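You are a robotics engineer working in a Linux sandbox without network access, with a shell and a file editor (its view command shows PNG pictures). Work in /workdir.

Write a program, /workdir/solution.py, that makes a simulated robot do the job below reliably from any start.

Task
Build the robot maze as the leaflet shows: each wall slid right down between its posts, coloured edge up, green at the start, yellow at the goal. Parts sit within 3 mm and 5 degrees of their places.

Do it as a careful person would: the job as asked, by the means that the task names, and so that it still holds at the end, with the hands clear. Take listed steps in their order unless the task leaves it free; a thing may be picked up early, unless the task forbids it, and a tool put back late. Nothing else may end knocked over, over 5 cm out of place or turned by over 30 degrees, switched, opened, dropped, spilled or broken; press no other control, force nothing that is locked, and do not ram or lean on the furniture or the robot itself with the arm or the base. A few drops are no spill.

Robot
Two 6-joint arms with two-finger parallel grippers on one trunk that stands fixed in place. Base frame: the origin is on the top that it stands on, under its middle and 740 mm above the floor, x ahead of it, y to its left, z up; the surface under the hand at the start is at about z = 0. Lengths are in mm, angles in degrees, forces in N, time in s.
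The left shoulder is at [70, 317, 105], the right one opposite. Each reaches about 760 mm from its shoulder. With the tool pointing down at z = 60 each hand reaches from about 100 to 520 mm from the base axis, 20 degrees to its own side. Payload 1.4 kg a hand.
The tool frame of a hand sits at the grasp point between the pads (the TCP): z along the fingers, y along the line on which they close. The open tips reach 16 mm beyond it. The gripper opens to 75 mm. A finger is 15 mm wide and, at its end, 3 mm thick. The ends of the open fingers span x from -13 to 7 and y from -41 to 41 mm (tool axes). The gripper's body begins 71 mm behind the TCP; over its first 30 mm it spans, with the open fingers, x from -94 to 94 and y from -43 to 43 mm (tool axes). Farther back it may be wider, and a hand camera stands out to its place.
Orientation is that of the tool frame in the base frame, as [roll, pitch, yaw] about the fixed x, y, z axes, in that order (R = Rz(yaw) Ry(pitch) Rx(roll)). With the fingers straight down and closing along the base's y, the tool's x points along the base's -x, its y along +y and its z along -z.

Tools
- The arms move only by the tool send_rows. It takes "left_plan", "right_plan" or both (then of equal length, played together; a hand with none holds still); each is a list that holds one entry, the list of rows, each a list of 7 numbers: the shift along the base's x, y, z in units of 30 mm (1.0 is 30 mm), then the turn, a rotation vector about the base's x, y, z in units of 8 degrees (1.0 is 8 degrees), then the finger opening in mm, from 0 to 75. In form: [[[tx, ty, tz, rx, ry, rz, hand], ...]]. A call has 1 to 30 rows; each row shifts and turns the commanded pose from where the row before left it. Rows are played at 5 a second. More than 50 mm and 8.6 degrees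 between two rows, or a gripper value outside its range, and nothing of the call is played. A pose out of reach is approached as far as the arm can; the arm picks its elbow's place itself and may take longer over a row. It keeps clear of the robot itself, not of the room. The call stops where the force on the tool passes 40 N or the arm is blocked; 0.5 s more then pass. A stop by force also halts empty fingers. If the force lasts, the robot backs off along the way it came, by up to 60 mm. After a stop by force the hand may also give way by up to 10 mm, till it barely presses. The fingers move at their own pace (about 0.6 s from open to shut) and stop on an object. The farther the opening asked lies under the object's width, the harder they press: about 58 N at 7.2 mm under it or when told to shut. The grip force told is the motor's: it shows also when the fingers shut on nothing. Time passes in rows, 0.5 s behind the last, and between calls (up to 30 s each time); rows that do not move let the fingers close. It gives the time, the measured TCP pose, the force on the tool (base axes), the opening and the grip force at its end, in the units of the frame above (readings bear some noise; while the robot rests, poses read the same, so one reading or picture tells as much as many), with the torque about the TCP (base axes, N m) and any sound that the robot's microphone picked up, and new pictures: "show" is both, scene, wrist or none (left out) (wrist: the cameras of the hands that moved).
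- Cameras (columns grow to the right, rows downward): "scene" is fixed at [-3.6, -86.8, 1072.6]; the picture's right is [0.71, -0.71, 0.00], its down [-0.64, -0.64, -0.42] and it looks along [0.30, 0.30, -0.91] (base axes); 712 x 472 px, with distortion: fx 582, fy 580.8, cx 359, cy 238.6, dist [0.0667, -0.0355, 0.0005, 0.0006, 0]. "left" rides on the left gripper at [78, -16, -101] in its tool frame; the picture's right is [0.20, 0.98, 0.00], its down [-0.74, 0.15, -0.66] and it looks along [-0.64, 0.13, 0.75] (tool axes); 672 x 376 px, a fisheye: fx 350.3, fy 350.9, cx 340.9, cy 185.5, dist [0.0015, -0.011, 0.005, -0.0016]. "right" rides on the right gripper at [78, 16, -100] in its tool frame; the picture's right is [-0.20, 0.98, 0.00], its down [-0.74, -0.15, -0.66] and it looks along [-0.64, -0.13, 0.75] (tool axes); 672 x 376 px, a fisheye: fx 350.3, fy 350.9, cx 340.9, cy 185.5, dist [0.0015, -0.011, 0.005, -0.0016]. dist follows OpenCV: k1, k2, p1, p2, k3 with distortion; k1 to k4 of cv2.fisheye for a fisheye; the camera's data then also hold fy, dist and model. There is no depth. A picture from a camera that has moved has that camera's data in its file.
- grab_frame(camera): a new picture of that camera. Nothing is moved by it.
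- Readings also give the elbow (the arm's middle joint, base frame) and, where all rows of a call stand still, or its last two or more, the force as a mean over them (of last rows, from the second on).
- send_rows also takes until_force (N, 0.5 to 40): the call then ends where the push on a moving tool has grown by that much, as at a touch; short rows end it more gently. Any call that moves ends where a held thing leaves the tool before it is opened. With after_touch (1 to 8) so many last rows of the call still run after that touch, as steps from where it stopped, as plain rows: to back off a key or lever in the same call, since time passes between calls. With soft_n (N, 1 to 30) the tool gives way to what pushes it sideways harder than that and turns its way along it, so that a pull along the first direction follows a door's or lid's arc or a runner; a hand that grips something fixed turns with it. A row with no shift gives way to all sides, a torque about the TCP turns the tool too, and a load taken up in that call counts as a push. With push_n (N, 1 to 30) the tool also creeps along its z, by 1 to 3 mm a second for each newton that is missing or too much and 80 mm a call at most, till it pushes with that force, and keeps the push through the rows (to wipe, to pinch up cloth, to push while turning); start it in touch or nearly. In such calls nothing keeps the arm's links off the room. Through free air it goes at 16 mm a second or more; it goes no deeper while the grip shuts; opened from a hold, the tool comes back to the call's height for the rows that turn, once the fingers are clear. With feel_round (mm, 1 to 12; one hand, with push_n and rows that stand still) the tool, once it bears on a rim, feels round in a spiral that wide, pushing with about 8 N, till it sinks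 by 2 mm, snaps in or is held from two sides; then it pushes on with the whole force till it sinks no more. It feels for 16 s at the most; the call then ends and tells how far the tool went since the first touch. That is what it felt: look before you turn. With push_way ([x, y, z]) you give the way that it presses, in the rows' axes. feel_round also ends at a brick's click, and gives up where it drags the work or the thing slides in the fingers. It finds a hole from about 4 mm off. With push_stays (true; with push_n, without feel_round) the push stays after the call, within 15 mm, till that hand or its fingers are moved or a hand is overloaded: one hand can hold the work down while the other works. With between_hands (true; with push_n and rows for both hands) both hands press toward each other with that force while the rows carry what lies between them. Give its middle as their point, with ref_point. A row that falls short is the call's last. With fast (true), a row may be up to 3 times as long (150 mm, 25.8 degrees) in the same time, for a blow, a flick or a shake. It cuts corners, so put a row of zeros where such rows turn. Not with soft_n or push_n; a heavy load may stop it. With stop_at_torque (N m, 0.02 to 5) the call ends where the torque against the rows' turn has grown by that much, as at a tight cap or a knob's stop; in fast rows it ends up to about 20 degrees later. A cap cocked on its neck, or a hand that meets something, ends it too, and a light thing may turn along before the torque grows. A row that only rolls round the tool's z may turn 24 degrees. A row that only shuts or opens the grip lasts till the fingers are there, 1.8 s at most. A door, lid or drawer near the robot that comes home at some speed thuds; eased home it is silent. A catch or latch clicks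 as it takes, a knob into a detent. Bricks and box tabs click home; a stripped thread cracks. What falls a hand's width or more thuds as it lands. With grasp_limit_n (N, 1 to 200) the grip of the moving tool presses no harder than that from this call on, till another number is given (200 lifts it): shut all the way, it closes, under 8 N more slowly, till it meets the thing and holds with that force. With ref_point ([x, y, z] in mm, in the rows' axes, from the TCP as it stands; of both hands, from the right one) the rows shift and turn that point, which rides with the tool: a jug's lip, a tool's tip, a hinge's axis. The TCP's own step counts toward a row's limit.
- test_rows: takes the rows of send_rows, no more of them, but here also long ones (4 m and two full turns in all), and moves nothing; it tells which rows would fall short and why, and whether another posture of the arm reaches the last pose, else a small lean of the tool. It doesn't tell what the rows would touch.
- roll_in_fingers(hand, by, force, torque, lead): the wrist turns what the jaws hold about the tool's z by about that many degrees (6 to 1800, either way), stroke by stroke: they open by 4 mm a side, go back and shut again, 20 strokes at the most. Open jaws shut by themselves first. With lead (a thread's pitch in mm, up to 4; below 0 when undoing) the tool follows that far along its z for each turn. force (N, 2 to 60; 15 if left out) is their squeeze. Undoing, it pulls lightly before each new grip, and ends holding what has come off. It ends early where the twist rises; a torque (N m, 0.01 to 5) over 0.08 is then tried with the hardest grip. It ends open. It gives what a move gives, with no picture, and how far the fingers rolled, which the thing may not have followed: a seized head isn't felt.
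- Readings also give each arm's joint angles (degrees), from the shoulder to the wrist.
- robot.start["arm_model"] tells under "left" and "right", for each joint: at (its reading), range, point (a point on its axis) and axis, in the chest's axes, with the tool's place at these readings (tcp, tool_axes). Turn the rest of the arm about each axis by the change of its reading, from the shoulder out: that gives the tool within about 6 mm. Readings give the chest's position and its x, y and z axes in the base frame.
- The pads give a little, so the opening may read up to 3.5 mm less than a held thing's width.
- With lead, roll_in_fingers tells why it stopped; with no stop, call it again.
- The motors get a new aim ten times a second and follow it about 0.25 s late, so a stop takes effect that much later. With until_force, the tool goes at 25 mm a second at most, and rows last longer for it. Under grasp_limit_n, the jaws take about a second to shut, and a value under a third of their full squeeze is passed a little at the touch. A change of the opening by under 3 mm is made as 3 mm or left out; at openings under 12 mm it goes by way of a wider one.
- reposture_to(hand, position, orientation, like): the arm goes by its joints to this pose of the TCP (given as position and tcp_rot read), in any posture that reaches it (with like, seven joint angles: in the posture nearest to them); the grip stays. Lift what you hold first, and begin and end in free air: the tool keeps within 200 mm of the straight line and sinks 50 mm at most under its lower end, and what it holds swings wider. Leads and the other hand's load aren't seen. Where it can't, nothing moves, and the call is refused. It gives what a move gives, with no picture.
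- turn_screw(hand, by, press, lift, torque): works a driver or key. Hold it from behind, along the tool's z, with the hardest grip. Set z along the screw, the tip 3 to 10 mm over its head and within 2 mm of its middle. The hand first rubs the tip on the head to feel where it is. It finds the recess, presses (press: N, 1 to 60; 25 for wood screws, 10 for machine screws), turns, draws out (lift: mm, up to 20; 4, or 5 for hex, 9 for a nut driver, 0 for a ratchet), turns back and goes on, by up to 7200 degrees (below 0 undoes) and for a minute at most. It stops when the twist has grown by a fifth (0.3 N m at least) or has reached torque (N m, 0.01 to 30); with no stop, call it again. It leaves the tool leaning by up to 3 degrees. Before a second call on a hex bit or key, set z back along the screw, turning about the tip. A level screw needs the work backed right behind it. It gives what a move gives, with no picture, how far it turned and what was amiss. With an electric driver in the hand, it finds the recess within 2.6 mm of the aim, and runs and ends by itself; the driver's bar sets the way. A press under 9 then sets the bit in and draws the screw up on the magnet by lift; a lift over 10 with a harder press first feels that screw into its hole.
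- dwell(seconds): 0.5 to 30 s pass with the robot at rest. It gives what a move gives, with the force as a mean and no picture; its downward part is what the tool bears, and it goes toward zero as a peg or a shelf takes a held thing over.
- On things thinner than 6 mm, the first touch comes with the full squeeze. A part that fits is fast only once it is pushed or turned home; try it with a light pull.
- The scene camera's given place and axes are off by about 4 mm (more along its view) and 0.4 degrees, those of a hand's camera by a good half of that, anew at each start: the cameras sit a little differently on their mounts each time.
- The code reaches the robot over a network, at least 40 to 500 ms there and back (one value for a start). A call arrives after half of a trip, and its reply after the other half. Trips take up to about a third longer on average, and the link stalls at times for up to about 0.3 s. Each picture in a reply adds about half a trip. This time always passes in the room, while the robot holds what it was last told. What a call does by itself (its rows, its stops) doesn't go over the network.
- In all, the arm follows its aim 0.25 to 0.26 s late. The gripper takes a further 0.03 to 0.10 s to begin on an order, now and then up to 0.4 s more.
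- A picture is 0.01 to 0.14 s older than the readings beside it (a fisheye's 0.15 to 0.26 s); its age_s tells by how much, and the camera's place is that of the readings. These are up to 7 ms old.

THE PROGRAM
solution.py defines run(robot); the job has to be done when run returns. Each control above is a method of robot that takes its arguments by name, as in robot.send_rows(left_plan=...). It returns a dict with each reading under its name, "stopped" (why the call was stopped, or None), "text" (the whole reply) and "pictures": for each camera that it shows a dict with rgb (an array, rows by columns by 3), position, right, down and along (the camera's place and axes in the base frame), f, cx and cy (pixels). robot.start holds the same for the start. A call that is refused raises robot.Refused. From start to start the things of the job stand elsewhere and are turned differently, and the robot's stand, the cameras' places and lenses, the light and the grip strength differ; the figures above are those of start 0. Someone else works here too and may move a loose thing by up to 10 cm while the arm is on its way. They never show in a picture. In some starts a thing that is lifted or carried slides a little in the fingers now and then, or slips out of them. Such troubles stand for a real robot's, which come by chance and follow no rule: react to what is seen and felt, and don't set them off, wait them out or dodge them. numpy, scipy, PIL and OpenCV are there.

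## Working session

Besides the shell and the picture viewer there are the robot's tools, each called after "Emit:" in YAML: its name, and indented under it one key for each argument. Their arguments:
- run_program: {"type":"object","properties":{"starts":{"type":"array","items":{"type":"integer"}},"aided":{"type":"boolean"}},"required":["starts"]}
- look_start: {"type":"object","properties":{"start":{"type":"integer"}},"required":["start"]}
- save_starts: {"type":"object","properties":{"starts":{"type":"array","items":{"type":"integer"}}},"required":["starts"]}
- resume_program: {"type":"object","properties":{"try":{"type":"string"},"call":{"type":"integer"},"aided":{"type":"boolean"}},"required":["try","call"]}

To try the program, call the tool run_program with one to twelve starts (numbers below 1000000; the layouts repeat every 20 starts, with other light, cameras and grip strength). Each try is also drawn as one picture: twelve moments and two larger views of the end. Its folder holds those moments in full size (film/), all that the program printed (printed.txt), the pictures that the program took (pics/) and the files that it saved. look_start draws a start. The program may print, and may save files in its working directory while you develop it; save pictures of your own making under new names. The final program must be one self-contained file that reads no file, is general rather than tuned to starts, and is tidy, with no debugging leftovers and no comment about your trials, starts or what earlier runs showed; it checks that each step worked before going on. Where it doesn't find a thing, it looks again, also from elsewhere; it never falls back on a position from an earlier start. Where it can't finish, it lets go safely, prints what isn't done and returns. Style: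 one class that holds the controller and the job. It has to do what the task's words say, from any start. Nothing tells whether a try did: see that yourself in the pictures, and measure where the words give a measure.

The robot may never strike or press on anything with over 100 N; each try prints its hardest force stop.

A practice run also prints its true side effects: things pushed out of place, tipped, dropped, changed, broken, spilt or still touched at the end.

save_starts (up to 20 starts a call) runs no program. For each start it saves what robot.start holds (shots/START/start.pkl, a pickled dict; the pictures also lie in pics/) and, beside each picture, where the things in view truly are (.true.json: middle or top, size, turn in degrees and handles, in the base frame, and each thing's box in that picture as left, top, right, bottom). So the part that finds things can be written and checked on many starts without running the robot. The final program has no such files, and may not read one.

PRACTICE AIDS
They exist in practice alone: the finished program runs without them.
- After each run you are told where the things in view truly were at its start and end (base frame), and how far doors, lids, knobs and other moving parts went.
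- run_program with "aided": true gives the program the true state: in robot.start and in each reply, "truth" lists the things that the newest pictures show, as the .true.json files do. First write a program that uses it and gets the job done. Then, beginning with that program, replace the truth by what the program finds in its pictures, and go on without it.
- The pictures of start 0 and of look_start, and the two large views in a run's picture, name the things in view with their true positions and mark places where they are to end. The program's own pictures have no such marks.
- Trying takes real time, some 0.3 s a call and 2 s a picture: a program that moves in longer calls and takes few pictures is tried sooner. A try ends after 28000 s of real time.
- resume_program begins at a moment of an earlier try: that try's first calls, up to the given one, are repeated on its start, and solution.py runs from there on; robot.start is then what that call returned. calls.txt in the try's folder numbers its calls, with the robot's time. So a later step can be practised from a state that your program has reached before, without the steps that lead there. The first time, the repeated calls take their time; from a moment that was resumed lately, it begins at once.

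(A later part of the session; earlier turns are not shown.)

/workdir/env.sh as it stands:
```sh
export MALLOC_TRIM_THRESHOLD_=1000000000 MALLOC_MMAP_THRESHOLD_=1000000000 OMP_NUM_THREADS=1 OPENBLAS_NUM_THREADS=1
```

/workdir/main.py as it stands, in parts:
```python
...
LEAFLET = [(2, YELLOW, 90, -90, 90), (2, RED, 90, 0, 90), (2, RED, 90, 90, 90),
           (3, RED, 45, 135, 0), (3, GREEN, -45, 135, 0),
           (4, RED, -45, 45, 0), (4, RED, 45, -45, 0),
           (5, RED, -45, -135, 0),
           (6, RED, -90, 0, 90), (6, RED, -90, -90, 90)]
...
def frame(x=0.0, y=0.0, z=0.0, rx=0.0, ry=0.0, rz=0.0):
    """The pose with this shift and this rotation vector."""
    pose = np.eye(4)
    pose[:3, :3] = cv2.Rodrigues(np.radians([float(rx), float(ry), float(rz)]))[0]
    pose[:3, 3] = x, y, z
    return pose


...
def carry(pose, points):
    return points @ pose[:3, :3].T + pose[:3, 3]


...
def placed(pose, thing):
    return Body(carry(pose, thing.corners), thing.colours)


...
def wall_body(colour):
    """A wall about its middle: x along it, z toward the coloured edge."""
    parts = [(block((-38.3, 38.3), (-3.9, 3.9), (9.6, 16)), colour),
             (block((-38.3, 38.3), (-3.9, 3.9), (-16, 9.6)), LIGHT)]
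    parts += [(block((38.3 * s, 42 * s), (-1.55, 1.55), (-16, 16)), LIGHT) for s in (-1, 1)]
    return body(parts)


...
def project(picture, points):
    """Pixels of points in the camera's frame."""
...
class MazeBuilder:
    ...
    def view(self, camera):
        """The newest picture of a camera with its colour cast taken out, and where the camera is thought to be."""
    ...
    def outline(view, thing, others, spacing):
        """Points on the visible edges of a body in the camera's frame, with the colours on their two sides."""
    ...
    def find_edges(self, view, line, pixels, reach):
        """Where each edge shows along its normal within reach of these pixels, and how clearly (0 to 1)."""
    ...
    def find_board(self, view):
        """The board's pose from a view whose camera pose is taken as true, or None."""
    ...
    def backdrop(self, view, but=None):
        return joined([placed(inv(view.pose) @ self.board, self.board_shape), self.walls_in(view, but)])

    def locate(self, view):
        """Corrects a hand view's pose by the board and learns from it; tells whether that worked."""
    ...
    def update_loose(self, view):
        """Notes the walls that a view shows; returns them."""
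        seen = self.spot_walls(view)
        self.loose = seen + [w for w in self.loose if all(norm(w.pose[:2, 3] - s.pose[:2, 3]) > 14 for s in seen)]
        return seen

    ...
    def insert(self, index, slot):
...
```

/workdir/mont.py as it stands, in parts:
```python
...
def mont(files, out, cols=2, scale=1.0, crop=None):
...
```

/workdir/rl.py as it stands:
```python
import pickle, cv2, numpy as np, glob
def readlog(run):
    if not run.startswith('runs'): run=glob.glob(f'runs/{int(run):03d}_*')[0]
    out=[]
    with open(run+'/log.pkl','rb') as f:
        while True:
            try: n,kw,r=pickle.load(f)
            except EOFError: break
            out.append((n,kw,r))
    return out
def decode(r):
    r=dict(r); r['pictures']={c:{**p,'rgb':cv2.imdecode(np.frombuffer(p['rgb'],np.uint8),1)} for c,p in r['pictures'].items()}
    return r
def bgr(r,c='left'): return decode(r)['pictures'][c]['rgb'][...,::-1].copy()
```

```bash
cd /workdir && sed -n 350,446p main.py
```

```text
        pose = frame(*picture["position"])
        axes = np.stack([picture["right"], picture["down"], picture["along"]], 1)
        pose[:3, :3] = Rotation.from_matrix(axes).as_matrix()
        return pose

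    def view(self, camera):
        """The newest picture of a camera with its colour cast taken out, and where the camera is thought to be."""
        if camera not in (self.reply.get("pictures") or {}):
            self.reply = {**self.reply, **self.robot.grab_frame(camera=camera)}
        picture = self.reply["pictures"][camera]
        image = picture["rgb"].astype(np.float32) / 255
        some = image[::5, ::5].reshape(-1, 3) + .01
        cast_ = np.ones(3, np.float32)
        for limit in (1.6, 1.3, 1.15):
            even = some / cast_
            grey = some[(even.max(1) < limit * even.min(1)) & (some.max(1) < .97) & (some.min(1) > .08)]
            if len(grey) > 100:
                cast_ = np.median(grey / grey.mean(1, keepdims=True), axis=0)
        view = SimpleNamespace(picture=picture, image=image / cast_, pose=self.camera_pose(picture),
                               gripper=body([]), located=False)
        if camera == "left":
            view.read = view.pose @ inv(self.mount)
            view.pose = nudged(view.read, self.misreading(view.read)) @ self.mount
            view.gripper = placed(inv(self.mount) @ frame(y=self.pad_side), hand_body(self.reply["left_opening"]))
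        return view

    @staticmethod
    def outline(view, thing, others, spacing):
        """Points on the visible edges of a body in the camera's frame, with the colours on their two sides."""
        picture, corners = view.picture, thing.corners
        scene = joined([thing, others, view.gripper])
        colours = np.r_[scene.colours, OTHER]
        solid = np.repeat(np.arange(len(corners)), 12)
        a, b = corners[:, EDGES[:, 0]].reshape(-1, 3), corners[:, EDGES[:, 1]].reshape(-1, 3)
        length = picture["f"] * norm(a / norm(a, axis=1)[:, None] - b / norm(b, axis=1)[:, None], axis=1)
        count = np.where((length > 3) & (thing.colours[solid] != TEAL), np.maximum(1, length // spacing), 0).astype(int)
        edge = np.repeat(np.arange(len(a)), count)
        share = (np.arange(len(edge)) - np.repeat(np.cumsum(count) - count, count) + .5) / count[edge]
        points = a[edge] + share[:, None] * (b - a)[edge]
        pixels = project(picture, points)
        inside = (points[:, 2] > 10) & (pixels > 3).all(1) & (pixels < np.array(view.image.shape[1::-1]) - 4).all(1)
        edge, points, pixels = edge[inside], points[inside], pixels[inside]
        normals = (project(picture, points + 1e-3 * (b - a)[edge]) - pixels)[:, ::-1] * [-1, 1]
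        normals /= norm(normals, axis=1, keepdims=True) + 1e-12
        (left, near), (right, far) = (cast(scene.corners, rays(picture, pixels + s * normals)) for s in (-.15, .15))
        sides = colours[np.stack([left, right], 1)]
        low, high = sides.min(1), sides.max(1)
        keep = (((left == solid[edge]) ^ (right == solid[edge])) & (np.minimum(near, far) > norm(points, axis=1) - 4)
                & (low != high) & ((high < OTHER) | (high == OTHER) & (low >= RED)))
        points, pixels, normals, sides = points[keep], pixels[keep], normals[keep], sides[keep]
        keep = np.ones(len(points), bool)
        for side, s in enumerate((-2.2, 2.2)):
            keep &= colours[cast(scene.corners, rays(picture, pixels + s * normals))[0]] == sides[:, side]
        step = TINT[sides[keep, 1]] - TINT[sides[keep, 0]]
        mix = step - .9 * (sides[keep].max(1) >= TEAL)[:, None] * step.mean(1, keepdims=True)
        return SimpleNamespace(points=points[keep], pixels=pixels[keep], normals=normals[keep], sides=sides[keep],
                               mix=(mix / (mix * step).sum(1, keepdims=True)).astype(np.float32))

    @staticmethod
    def sample(view, line, pixels):
        """How far the picture has gone over from an edge's first colour to its second, at pixels (edge, n, 2)."""
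        pixels = pixels.astype(np.float32)
        colour = cv2.remap(view.image, pixels[..., 0], pixels[..., 1], cv2.INTER_LINEAR, borderMode=cv2.BORDER_REPLICATE)
        return np.einsum("enc,ec->en", colour, line.mix)

    def best_shift(self, view, line, reach):
        """The shift in the picture at which most of an outline's edges show."""
        steps = np.arange(-reach, reach + .1, 2.0)
        shifts = np.stack(np.meshgrid(steps, steps), -1).reshape(-1, 2)
        rise = sum(s * self.sample(view, line, (line.pixels + 2 * s * line.normals)[:, None] + shifts) for s in (-1, 1))
        score = np.clip(rise, -.2, .5).mean(0) - .03 * (norm(shifts, axis=1) / reach)**2
        return shifts[score.argmax()]

    def find_edges(self, view, line, pixels, reach):
        """Where each edge shows along its normal within reach of these pixels, and how clearly (0 to 1)."""
        steps = np.arange(-reach - 2, reach + 2.1, .5)
        across = pixels[:, None] + steps[:, None] * line.normals[:, None]
        along = (line.normals[:, ::-1] * [1, -1])[:, None]
        profile = sum(self.sample(view, line, across + s * along) for s in (-1.2, 0, 1.2)) / 3
        rise = (profile[:, 4:] + profile[:, 3:-1] - profile[:, 1:-3] - profile[:, :-4]) / 2
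        before, here, after, steps = rise[:, :-2], rise[:, 1:-1], rise[:, 2:], steps[3:-3]
        score = np.where((here >= before) & (here > after) & (here > .09),
                         np.minimum(here, .35) * np.exp(-.5 * (steps / (reach + 1))**2), 0)
        best = np.arange(len(score)), score.argmax(1)
        bend = np.minimum(before[best] - 2 * here[best] + after[best], -1e-6)
        found = score[best] > 0
        at = np.where(found, steps[best[1]] + .25 * (before[best] - after[best]) / bend, 0)
        return pixels + at[:, None] * line.normals, found * np.minimum(here[best] / .3, 1)

    def align(self, view, thing, prior, spread, others, reaches=(6, 3, 2), search=0, start=None, spacing=4.0):
        """Fits a body's outline to the picture. Poses are in the camera's frame; `spread` tells how far the body
        may be off `prior` along and about its own axes."""
        pose = prior if start is None else start
        stiffness = np.diag(1 / np.array(spread, float)**2)
        fit = SimpleNamespace(pose=pose, share=0.0, count=0, doubt=np.array(spread, float), line=None)
        for stage, reach in enumerate(reaches):
            line = self.outline(view, placed(pose, thing), others, spacing)
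```

```bash
cd /workdir && ls runs/005_start1 && cat runs/005_start1/printed.txt | head -150
```

```text
calls.txt
film
film.png
log.pkl
pics
printed.txt
solution.py
board [333.6 288.2  12.    0.   -0.   -0.1]
  wall red [426.6 514.3  23.   -0.   -0.   90. ]
  wall red [380.4 514.8  23.   -0.   -0.   89.9]
  wall red [334.4 514.3  23.   -0.   -0.   89.7]
  wall red [242.  514.7  23.   -0.   -0.   89.9]
  wall red [425.5  61.5  23.   -0.   -0.   89.8]
  wall red [379.4  61.7  23.   -0.   -0.   89.8]
  wall red [287.2  61.7  23.    0.    0.   89.8]
  wall red [241.2  61.7  23.    0.    0.   89.9]
  wall green [333.2  61.5  23.    0.    0.   89.9]
  wall yellow [288.4 514.6  23.   -0.   -0.   90. ]
   [call 1 send_rows t=5.9]
located True [ 3.94 10.55  1.4   1.89  0.72  0.95]
   [call 2 send_rows t=9.9]
located True [3.19 9.07 1.33 1.5  1.1  0.96]
   [call 3 send_rows t=14.5]
located True [ 4.68 11.83  1.95  2.42  0.06  0.94]
wall 0 t 14.5
   [call 4 send_rows t=21.4]
  pick [286.8 519.7  20.    0.1   0.1  89.9] error [ -2.59  15.94 -23.69  -0.13   0.09  -0.13]
   [call 5 send_rows t=24.8]
  pick [286.5 519.5  20.9   0.3   0.   89.8] error [-1.15 -1.34  1.11  0.08 -0.01 -0.29]
   [call 6 send_rows t=28.2]
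  pick [286.9 519.2  21.3   0.2   0.   89.9] error [ 0.3  -0.49  1.47  0.31 -0.18  0.04]
   [call 8 send_rows t=32.7]
  grip 19.4 55.5
  expect [-0.73 -1.06 10.92  0.18  0.19  0.07]
  held [-1.37  1.71 13.39 -0.08 -0.84 -0.09] 0.92 119 [0.74 0.19 1.46 0.4  1.66 0.28]
   [call 10 send_rows t=36.4]
stopped: stopped in row 3 (left hand): the force on the tool passed its limit at 40 N (the readings are from after the stop); the commanded pose is now the measured one
   [call 11 grab_frame t=None]
  held [-1.86  3.26 15.65 -0.14 -2.82 -0.09] 0.93 128 [0.76 0.22 1.64 0.4  1.87 0.29]
  place [-321.57 -140.4   -47.83   -1.78   -4.28 -179.67] lag [-0.08 -0.29 -0.54  0.48 -0.31 -0.23]
   [call 12 send_rows t=39.0]
stopped: stopped in row 5 (left hand): the force on the tool passed its limit at 41 N (the readings are from after the stop); the commanded pose is now the measured one
   [call 13 grab_frame t=None]
  held [-2.18  4.33 17.55 -0.18 -3.75  0.  ] 0.94 136 [0.82 0.24 1.71 0.4  2.09 0.31]
  place [-321.87 -142.15  -49.11   -1.46   -7.21 -179.57] lag [-0.08 -0.29 -0.54  0.48 -0.31 -0.23]
   [call 14 send_rows t=41.8]
stopped: stopped in row 5 (left hand): the force on the tool passed its limit at 41 N (the readings are from after the stop); the commanded pose is now the measured one
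   [call 15 grab_frame t=None]
  held [-2.72  5.14 19.19 -0.23 -5.29  0.15] 0.95 146 [0.72 0.25 1.68 0.4  1.88 0.29]
  place [-322.01 -143.33  -50.41   -2.27   -9.2  -179.66] lag [-0.08 -0.29 -0.54  0.48 -0.31 -0.23]
   [call 16 send_rows t=44.4]
stopped: stopped in row 5 (left hand): the force on the tool passed its limit at 41 N (the readings are from after the stop); the commanded pose is now the measured one
   [call 17 grab_frame t=None]
  held [-0.68  2.6  17.02 -0.17 -4.68 -0.11] 0.98 90 [0.75 0.21 1.64 0.4  2.03 0.33]
  place [-320.35 -137.52  -47.19    0.33  -10.19 -179.31] lag [-0.08 -0.29 -0.54  0.48 -0.31 -0.23]
   [call 18 send_rows t=47.2]
stopped: stopped in row 5 (left hand): the force on the tool passed its limit at 40 N (the readings are from after the stop); the commanded pose is now the measured one
   [call 19 grab_frame t=None]
  held [-0.13  1.77 15.93 -0.15 -5.03 -0.26] 0.93 75 [0.72 0.24 1.55 0.4  1.94 0.37]
  place [-325.43 -131.54  -36.94   -2.29  -10.39 -179.14] lag [-0.08 -0.29 -0.54  0.48 -0.31 -0.23]
   [call 20 send_rows t=49.7]
  held [-0.22  1.75 15.88 -0.16 -5.21 -0.15] 0.91 72 [0.8  0.24 1.6  0.4  2.19 0.38]
  entered [-311.67 -125.61   -0.91    1.82   10.23  173.54] [3.2, 5.3, 4.3]
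   [call 24 send_rows t=73.8]
  held [ 1.75  0.13  9.88  0.26 -6.49  0.21] 0.96 116 [0.24 0.16 1.16 0.2  0.49 0.23]
  seated [  0.13 -10.22   1.88   0.83   0.93   0.84] [-1.9, 2.8, 1.4]
wall 1 t 78.9
   [call 28 send_rows t=82.7]
  pick [425.5  62.5  23.9  -0.   -0.1 -90. ] error [  5.8   -3.07 -17.66  -1.77   1.58  -0.09]
   [call 29 send_rows t=86.0]
  pick [425.6  62.3  23.9  -0.   -0.1 -90.1] error [-0.97 -0.63  0.64  0.04  0.25  0.21]
   [call 31 send_rows t=90.7]
  grip 7.2 56.7
  expect [ 1.78 -0.41 10.44 -0.06 -0.06  0.1 ]
  held [ 0.62  0.28  9.12  0.03 -0.67  0.05] 0.95 75 [0.74 0.22 1.53 0.39 1.83 0.35]
   [call 33 send_rows t=97.3]
  held [ 0.93 -0.08  7.62  0.18 -1.23  0.29] 0.99 127 [0.33 0.16 1.16 0.18 0.47 0.24]
  place [ 2.32 -6.7  -0.03  0.52 -1.26 -0.19] lag [ 2.34 -2.09  3.11 -2.56  1.83  2.18]
   [call 34 send_rows t=100.6]
  held [ 1.01 -0.11  7.5   0.16 -1.18  0.34] 0.99 124 [0.34 0.17 1.19 0.19 0.49 0.24]
  place [ 0.45 -0.19 -1.02  0.19 -0.    0.22] lag [ 2.38 -2.22  3.64 -3.06  1.79  2.49]
   [call 35 send_rows t=103.0]
  held [ 1.23 -0.07  7.63  0.22 -0.65  0.19] 1.0 113 [0.39 0.18 1.35 0.2  0.91 0.27]
  entered [-0.31 -0.2  24.54  0.05  0.77  0.33] [1.2, 0.2, 2.5]
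   [call 36 send_rows t=106.3]
  held [ 1.22 -0.06  7.51  0.23 -0.77  0.18] 0.99 90 [0.94 0.2  1.65 0.22 2.45 0.36]
  seated [-0.77 -0.38  3.17  0.22  0.78  0.3 ] [4.4, -1.6, 8.3]
wall 2 t 112.0
   [call 41 send_rows t=120.9]
  pick [424.3 515.   22.8   0.   -0.   89.8] error [ 11.91   6.92 -24.81   4.64  -1.21   0.63]
   [call 42 send_rows t=124.2]
  pick [424.5 515.4  24.    0.4  -0.   89.8] error [-1.39 -0.23  1.4   0.76  0.42 -0.16]
   [call 43 send_rows t=127.7]
  pick [424.6 515.4  24.3   0.3  -0.   89.9] error [-0.79  0.5   1.01 -0.26 -0.27  0.12]
   [call 45 send_rows t=132.1]
  grip 7.2 56.1
  expect [-0.98 -0.75 14.67 -0.08  0.61  0.1 ]
  held [-4.02  0.85 14.25 -0.12 -2.38 -0.19] 0.94 63 [0.74 0.26 1.74 0.4  1.79 0.39]
   [call 47 send_rows t=138.2]
  held [-2.44  0.46 13.83  0.16  0.22 -0.17] 1.0 109 [0.43 0.19 1.34 0.21 0.62 0.29]
  place [-3.14 -4.49  3.12 -1.15  3.12 -0.1 ] lag [ 0.15 -0.46  0.66  1.07 -1.93  0.07]
   [call 48 send_rows t=141.6]
  held [-2.49  0.38 13.46  0.17 -0.12 -0.09] 0.98 112 [0.42 0.18 1.29 0.2  0.5  0.27]
  place [-0.07 -0.06 -2.18  0.43 -0.13  0.03] lag [ 0.06  0.04  0.52  1.25 -2.07  0.21]
   [call 49 send_rows t=143.9]
  held [-2.21  0.38 13.95  0.26  0.79 -0.16] 0.99 100 [0.47 0.2  1.46 0.22 1.05 0.31]
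  entered [-0.39 -0.4  24.24 -0.1   0.67  0.08] [0.0, 0.8, 1.4]
   [call 50 send_rows t=147.0]
  held [-2.69  0.45 14.03  0.44 -0.07 -0.15] 1.0 70 [1.06 0.22 1.84 0.25 2.62 0.39]
  seated [-0.39 -0.15 -0.01 -0.2  -0.17  0.1 ] [2.5, 1.3, 4.5]
wall 3 t 152.2
   [call 54 send_rows t=156.1]
  pick [379.4 514.9  23.3   0.1  -0.   89.7] error [  3.22   9.89 -25.94  -0.81  -0.36  -0.44]
   [call 55 send_rows t=159.4]
  pick [379.  515.1  23.3   0.3   0.   89.8] error [-1.19 -0.68  0.86  0.35 -0.09  0.37]
   [call 56 send_rows t=162.7]
  pick [378.9 515.2  23.    0.3  -0.   89.8] error [-1.36 -0.11  0.52  0.22 -0.12  0.01]
   [call 57 send_rows t=166.0]
  pick [379.3 514.9  23.7   0.3  -0.   89.8] error [ 2.3   0.32  3.63  0.14 -0.2  -0.29]
   [call 58 send_rows t=169.3]
   [call 60 send_rows t=173.5]
  grip 7.2 56.0
  expect [-0.14  0.24 18.71  0.11  0.47 -0.15]
  held [-3.51  0.45 16.25 -0.15 -4.42  0.15] 0.82 60 [0.83 0.26 2.   0.4  2.86 0.41]
   [call 62 send_rows t=181.3]
  held [-0.3  -0.08 19.95 -0.06  0.35  0.19] 0.87 106 [0.41 0.17 1.32 0.2  0.9  0.24]
  place [ 1.49 -2.46 -3.04  2.52  4.23 -0.16] lag [ 1.65 -0.9   1.37  0.42  1.4   1.84]
   [call 63 send_rows t=184.6]
  held [ 0.14  0.06 20.74  0.17 -0.8   0.15] 1.0 114 [0.4  0.18 1.37 0.21 0.96 0.26]
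  place [-1.94 -0.59 -2.73 -0.22 -0.7   0.3 ] lag [ 1.78 -0.8   1.5   0.34  1.7   2.07]
   [call 64 send_rows t=187.8]
  held [-0.21  0.05 20.62  0.2  -1.67  0.28] 0.99 124 [0.34 0.17 1.28 0.19 0.55 0.23]
  place [ 0.89 -0.24  1.6  -0.06 -1.25 -0.61] lag [ 1.8  -1.09  1.59  0.29  1.57  1.7 ]
   [call 65 send_rows t=191.0]
  held [-0.24  0.03 20.71  0.23 -1.66  0.35] 0.99 121 [0.35 0.17 1.28 0.2  0.55 0.23]
  place [ 0.53  0.45 -0.83 -0.13 -0.06  0.38] lag [ 1.66 -0.9   1.44  0.34  1.5   2.05]
   [call 66 send_rows t=193.3]
  held [ 0.02  0.07 20.95  0.32 -0.93  0.22] 1.0 95 [0.57 0.24 2.29 0.21 1.17 0.27]
  entered [-0.14 -0.17 24.89 -0.17  0.98  0.55] [1.4, 0.6, 1.8]
   [call 67 send_rows t=196.6]
  held [-0.27  0.13 20.85  0.44 -1.6   0.14] 1.0 96 [0.97 0.2  1.64 0.23 2.49 0.34]
  seated [-0.14 -0.08  1.39  0.04  0.3   0.44] [0.7, 1.3, 6.3]
wall 4 t 201.7
   [call 71 send_rows t=207.3]
  pick [333.3  62.3  24.3  -0.   -0.  -90.2] error [ -6.07  -2.41 -23.66   0.24   1.39   0.12]
   [call 72 send_rows t=210.4]
  pick [333.4  62.1  24.   -0.   -0.1 -90.1] error [ 0.55 -0.23  0.83  0.1   0.03  0.36]
   [call 74 send_rows t=214.9]
  grip 7.2 56.1
  expect [ 0.33 -0.75  9.9  -0.21 -0.17  0.07]
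  held [-0.55  0.4   9.    0.03 -1.19 -0.03] 1.0 78 [0.61 0.22 1.46 0.39 1.52 0.35]
   [call 76 send_rows t=223.0]
  held [-0.02  0.    7.48  0.31 -1.42  0.18] 1.0 105 [0.38 0.18 1.19 0.21 0.55 0.26]
  place [-11.65  -7.13  -2.04  -1.1    0.73   0.04] lag [ 2.57 -0.93  1.57  0.18  1.82  2.92]
   [call 77 send_rows t=226.5]
  held [ 0.18 -0.05  7.37  0.21 -1.11  0.26] 0.99 118 [0.35 0.17 1.19 0.19 0.56 0.26]
  place [-1.86  0.89  2.05  0.07  0.04 -0.23] lag [ 2.06 -1.47  1.67  0.31  1.7   2.25]
```

```bash
cd /workdir && sed -n 322,350p main.py; cat > /tmp/v.py <<'E'
import sys; sys.path.insert(0,'/workdir')
from rl import *; from mont import mont
L=readlog('5')
ims=[bgr(L[i][2]) for i in (8,29,31,34,35,36)]
mont(ims,'tmp/a.png',2,1.2)
E
python /tmp/v.py
```

```text
        return True

    def route(self, end):
        """Poses to `end` that pass over everything on the mat."""
        if norm(end[:2, 3] - self.aim[:2, 3]) < 25 and norm(offset(end, self.aim)[3:]) < 12:
            return self.line(self.aim, end, 15)
        ups = [nudged(p, np.r_[0, 0, max(0, self.TRAVEL - p[2, 3]), 0, 0, 0]) for p in (self.aim, end)]
        poses = self.line(self.aim, ups[0], 20) + self.line(*ups) + self.line(ups[1], end, 20)
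        return [self.forward(self.inverse(p))[0] for p in poses[:-1]] + [end]

    def command_for(self, true):
        return self.forward(self.inverse(self.as_read(true)) - self.lag)[0]

    def settle(self, command, grip=None):
        """Comes down to the command with every joint turning its usual way, so that friction
        leaves the same lag each time."""
        joints = self.inverse(command)
        lead = [self.forward(np.clip(joints - s * self.LEAD_IN, *(self.limits + [-2, 2]).T))[0]
                for s in (1, 1, .7, .45, .25, .1, 0, 0, 0)]
        done = self.play(self.route(lead[0]) + lead[1:], grip, "wrist")
        if done:
            self.lag = self.inverse(self.read_tool()) - joints
        return done

    # ------------------------------------------------------------------ seeing

    @staticmethod
    def camera_pose(picture):
        pose = frame(*picture["position"])
```

View /workdir/tmp/a.png

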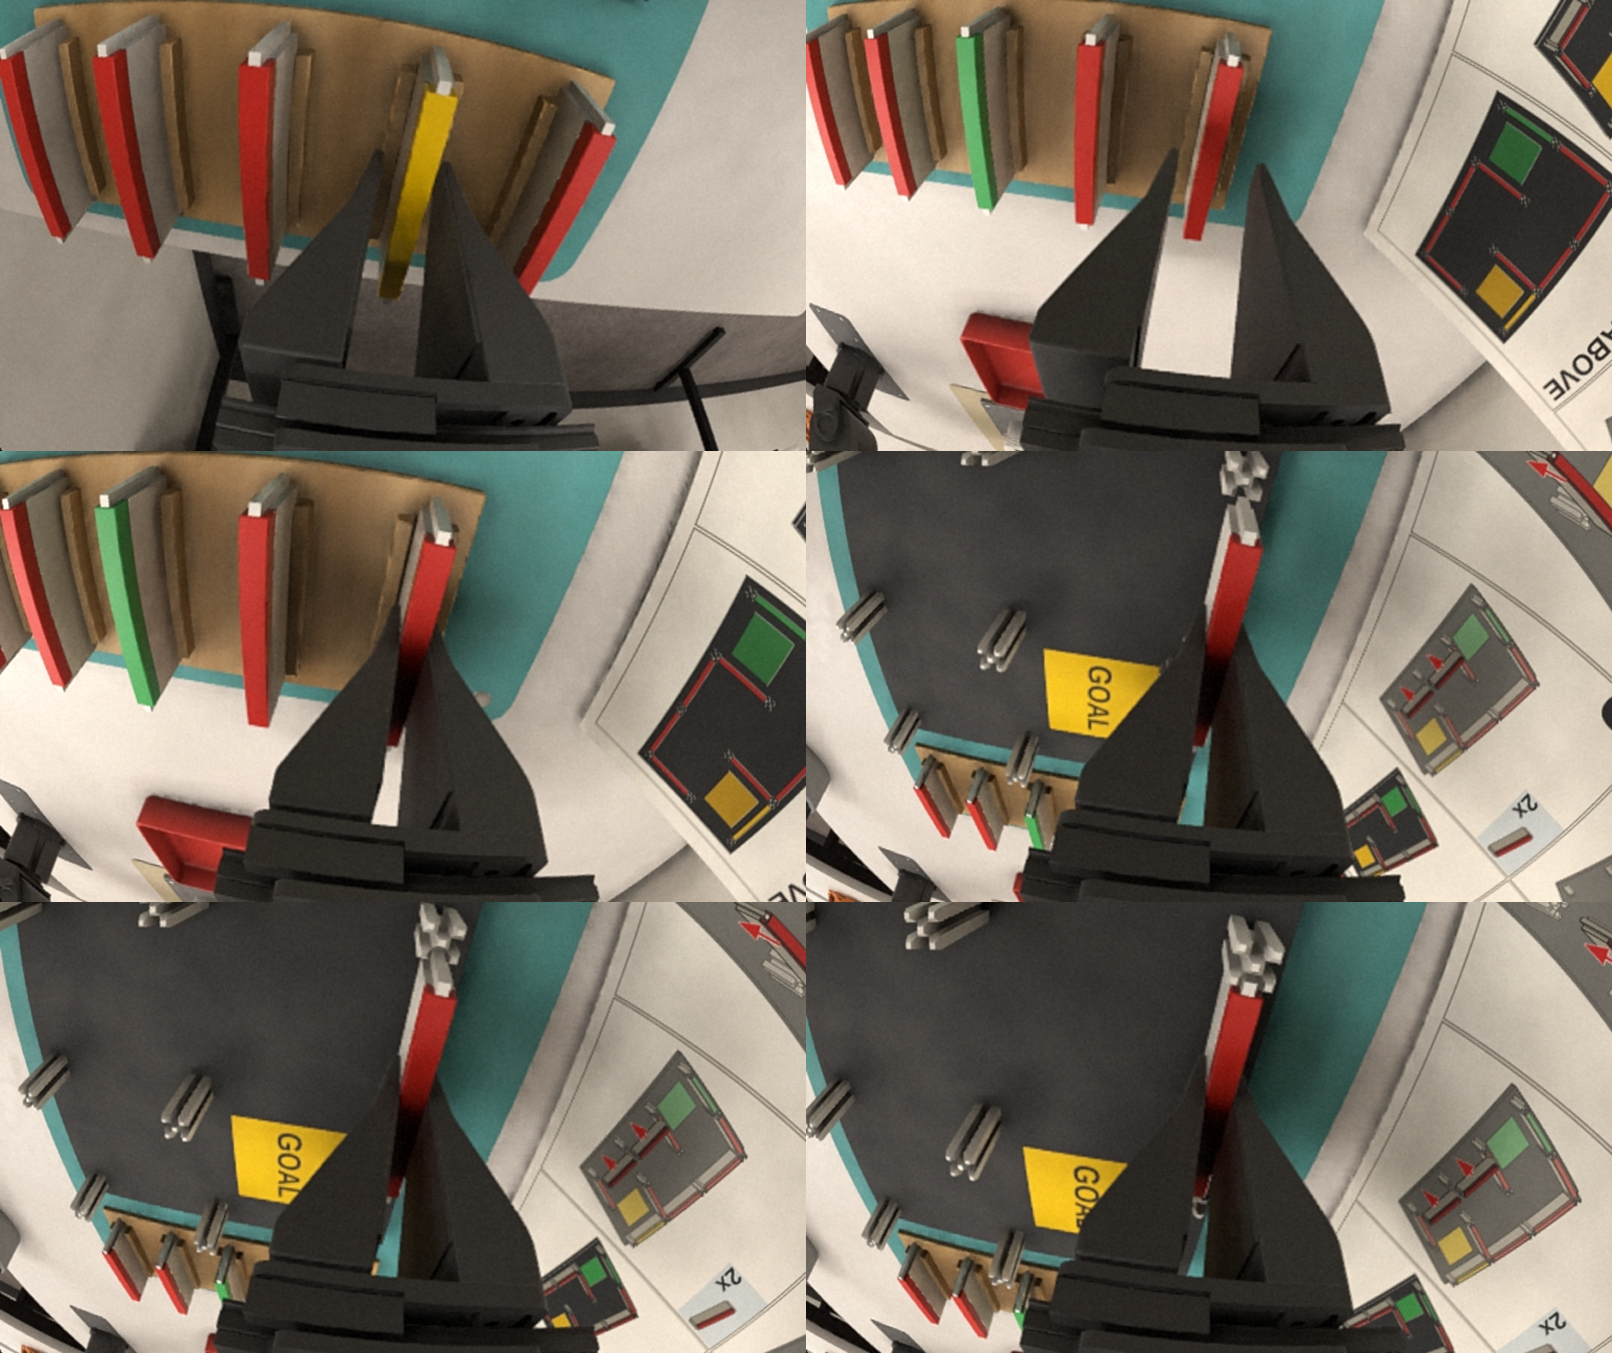

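View /workdir/start0/pics/000_scene.png

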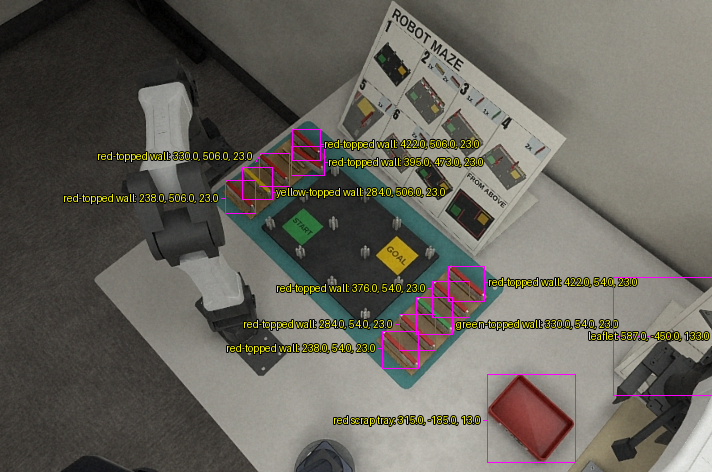

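```bash
cd /workdir && source env.sh && cat > t_res.py <<'E'
import sys; from rl import *; from mont import mont
import main as M; from main import *
np.set_printoptions(suppress=True,linewidth=200,precision=2)
L=readlog('5')
class R: pass
r=R(); r.start=decode(L[0][2])
b=MazeBuilder(r)
v=b.view('scene'); b.board=b.find_board(v); b.update_loose(v)
for i in (1,2,3):
    b.reply=decode(L[i][2]); v=b.view('left'); b.locate(v)
def draw(v,line,miss=None,crop=(400,0,620,260),s=4):
    im=(np.clip(v.image,0,1)*255).astype(np.uint8)[...,::-1].copy()
    im=cv2.resize(im[crop[1]:crop[3],crop[0]:crop[2]],None,fx=s,fy=s,interpolation=cv2.INTER_CUBIC)
    for p in line.pixels:
        q=((p-crop[:2]+.5)*s-.5)
        cv2.circle(im,tuple(np.round(q).astype(int)),1,(255,255,0),-1)
    return im
ims=[]
for i,k in ((36,1),(50,2)):
    b.reply=decode(L[i][2]); v=b.view('left'); print(b.locate(v))
    st,c,x,y,t=LEAFLET[k]
    slot=b.board@frame(x,y,16,rz=t)
    line=b.outline(v,placed(inv(v.pose)@slot,wall_body(c)),b.backdrop(v),2.5)
    tg,cl=b.find_edges(v,line,line.pixels,3)
    miss=((tg-line.pixels)*line.normals).sum(1)
    own=carry(inv(slot)@v.pose,line.points)
    ims.append(draw(v,line,crop=(280,0,440,270)))
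mont(ims,'tmp/a.png',2,1)
E
python t_res.py
```

```text
True
True
```

View /workdir/tmp/a.png

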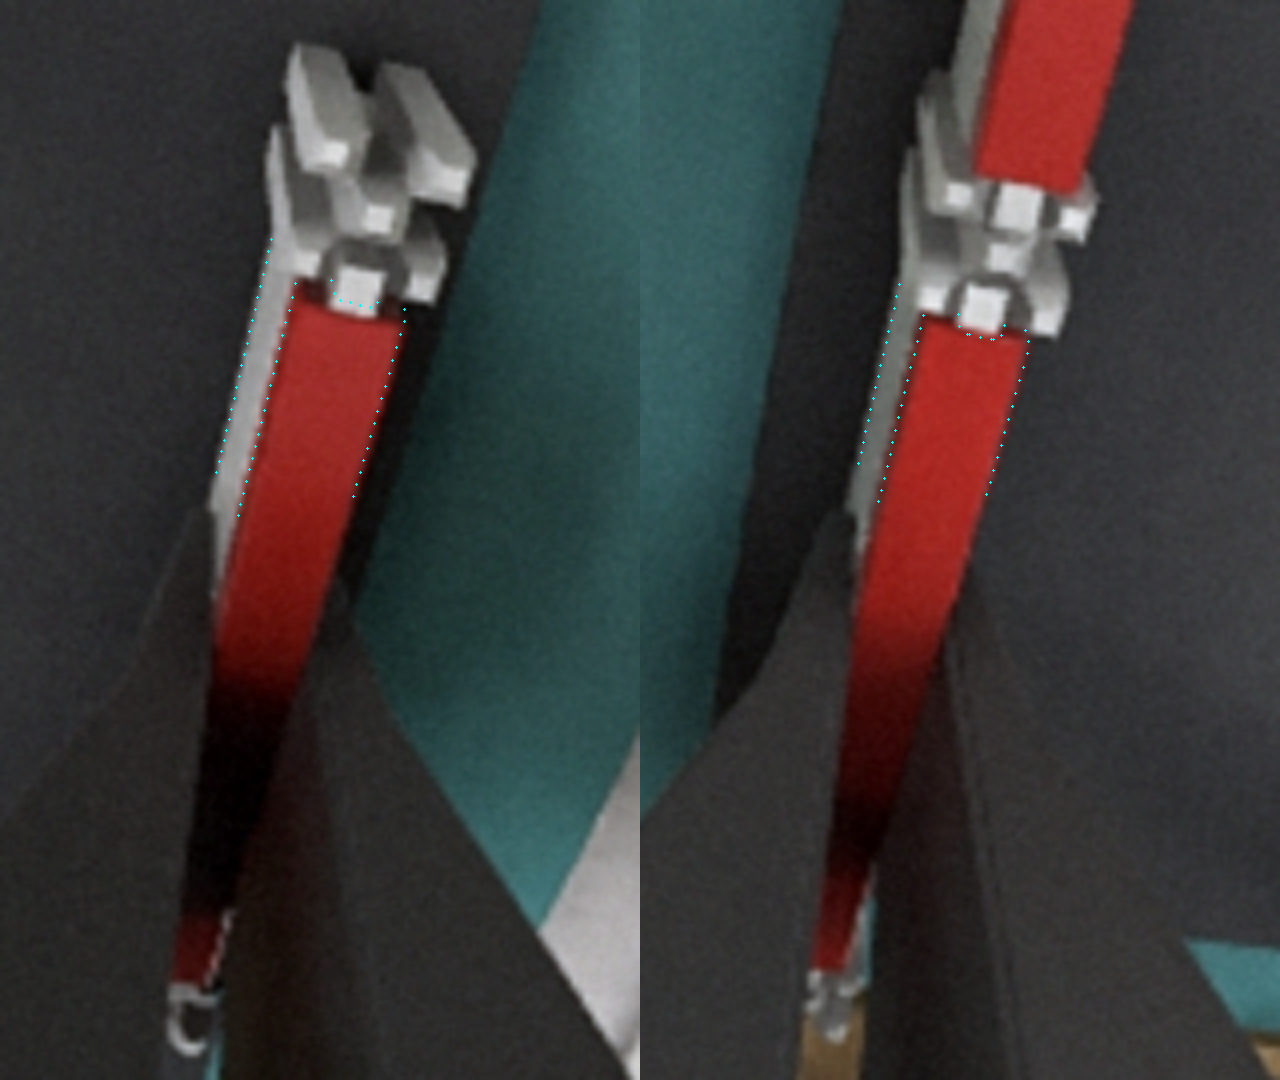

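```bash
cd /workdir && source env.sh && cat > t_fin.py <<'E'
import sys; from rl import *; from mont import mont
import main as M; from main import *
np.set_printoptions(suppress=True,linewidth=200,precision=2)
L=readlog('5')
class R: pass
r=R(); r.start=decode(L[0][2])
b=MazeBuilder(r)
ims=[]
for i in (0,29,31,45):
    b.reply=decode(L[i][2]); v=b.view('left'); op=b.reply['left_opening']; print(op)
    # rectify on plane y=+op/2
    xs=np.arange(-60,60,.25); zs=np.arange(-80,30,.25)
    X,Z=np.meshgrid(xs,zs)
    P=np.stack([X,np.full_like(X,max(op,8)/2),Z],-1)
    px=project(v.picture,carry(inv(b.mount),P)).astype(np.float32)
    im=cv2.remap((np.clip(v.image*1.5,0,1)**.7*255).astype(np.uint8)[...,::-1].copy(),px[...,0],px[...,1],cv2.INTER_CUBIC)
    for x in range(-60,60,20): cv2.line(im,((x+60)*4,0),((x+60)*4,440),(255,255,0) if x else (0,255,255),1)
    for z in range(-80,30,20): cv2.line(im,(0,(z+80)*4),(480,(z+80)*4),(255,255,0) if z else (0,255,255),1)
    ims.append(im)
mont(ims,'tmp/a.png',2,1)
E
python t_fin.py
```

```text
74.9
26.2
7.2
7.2
```

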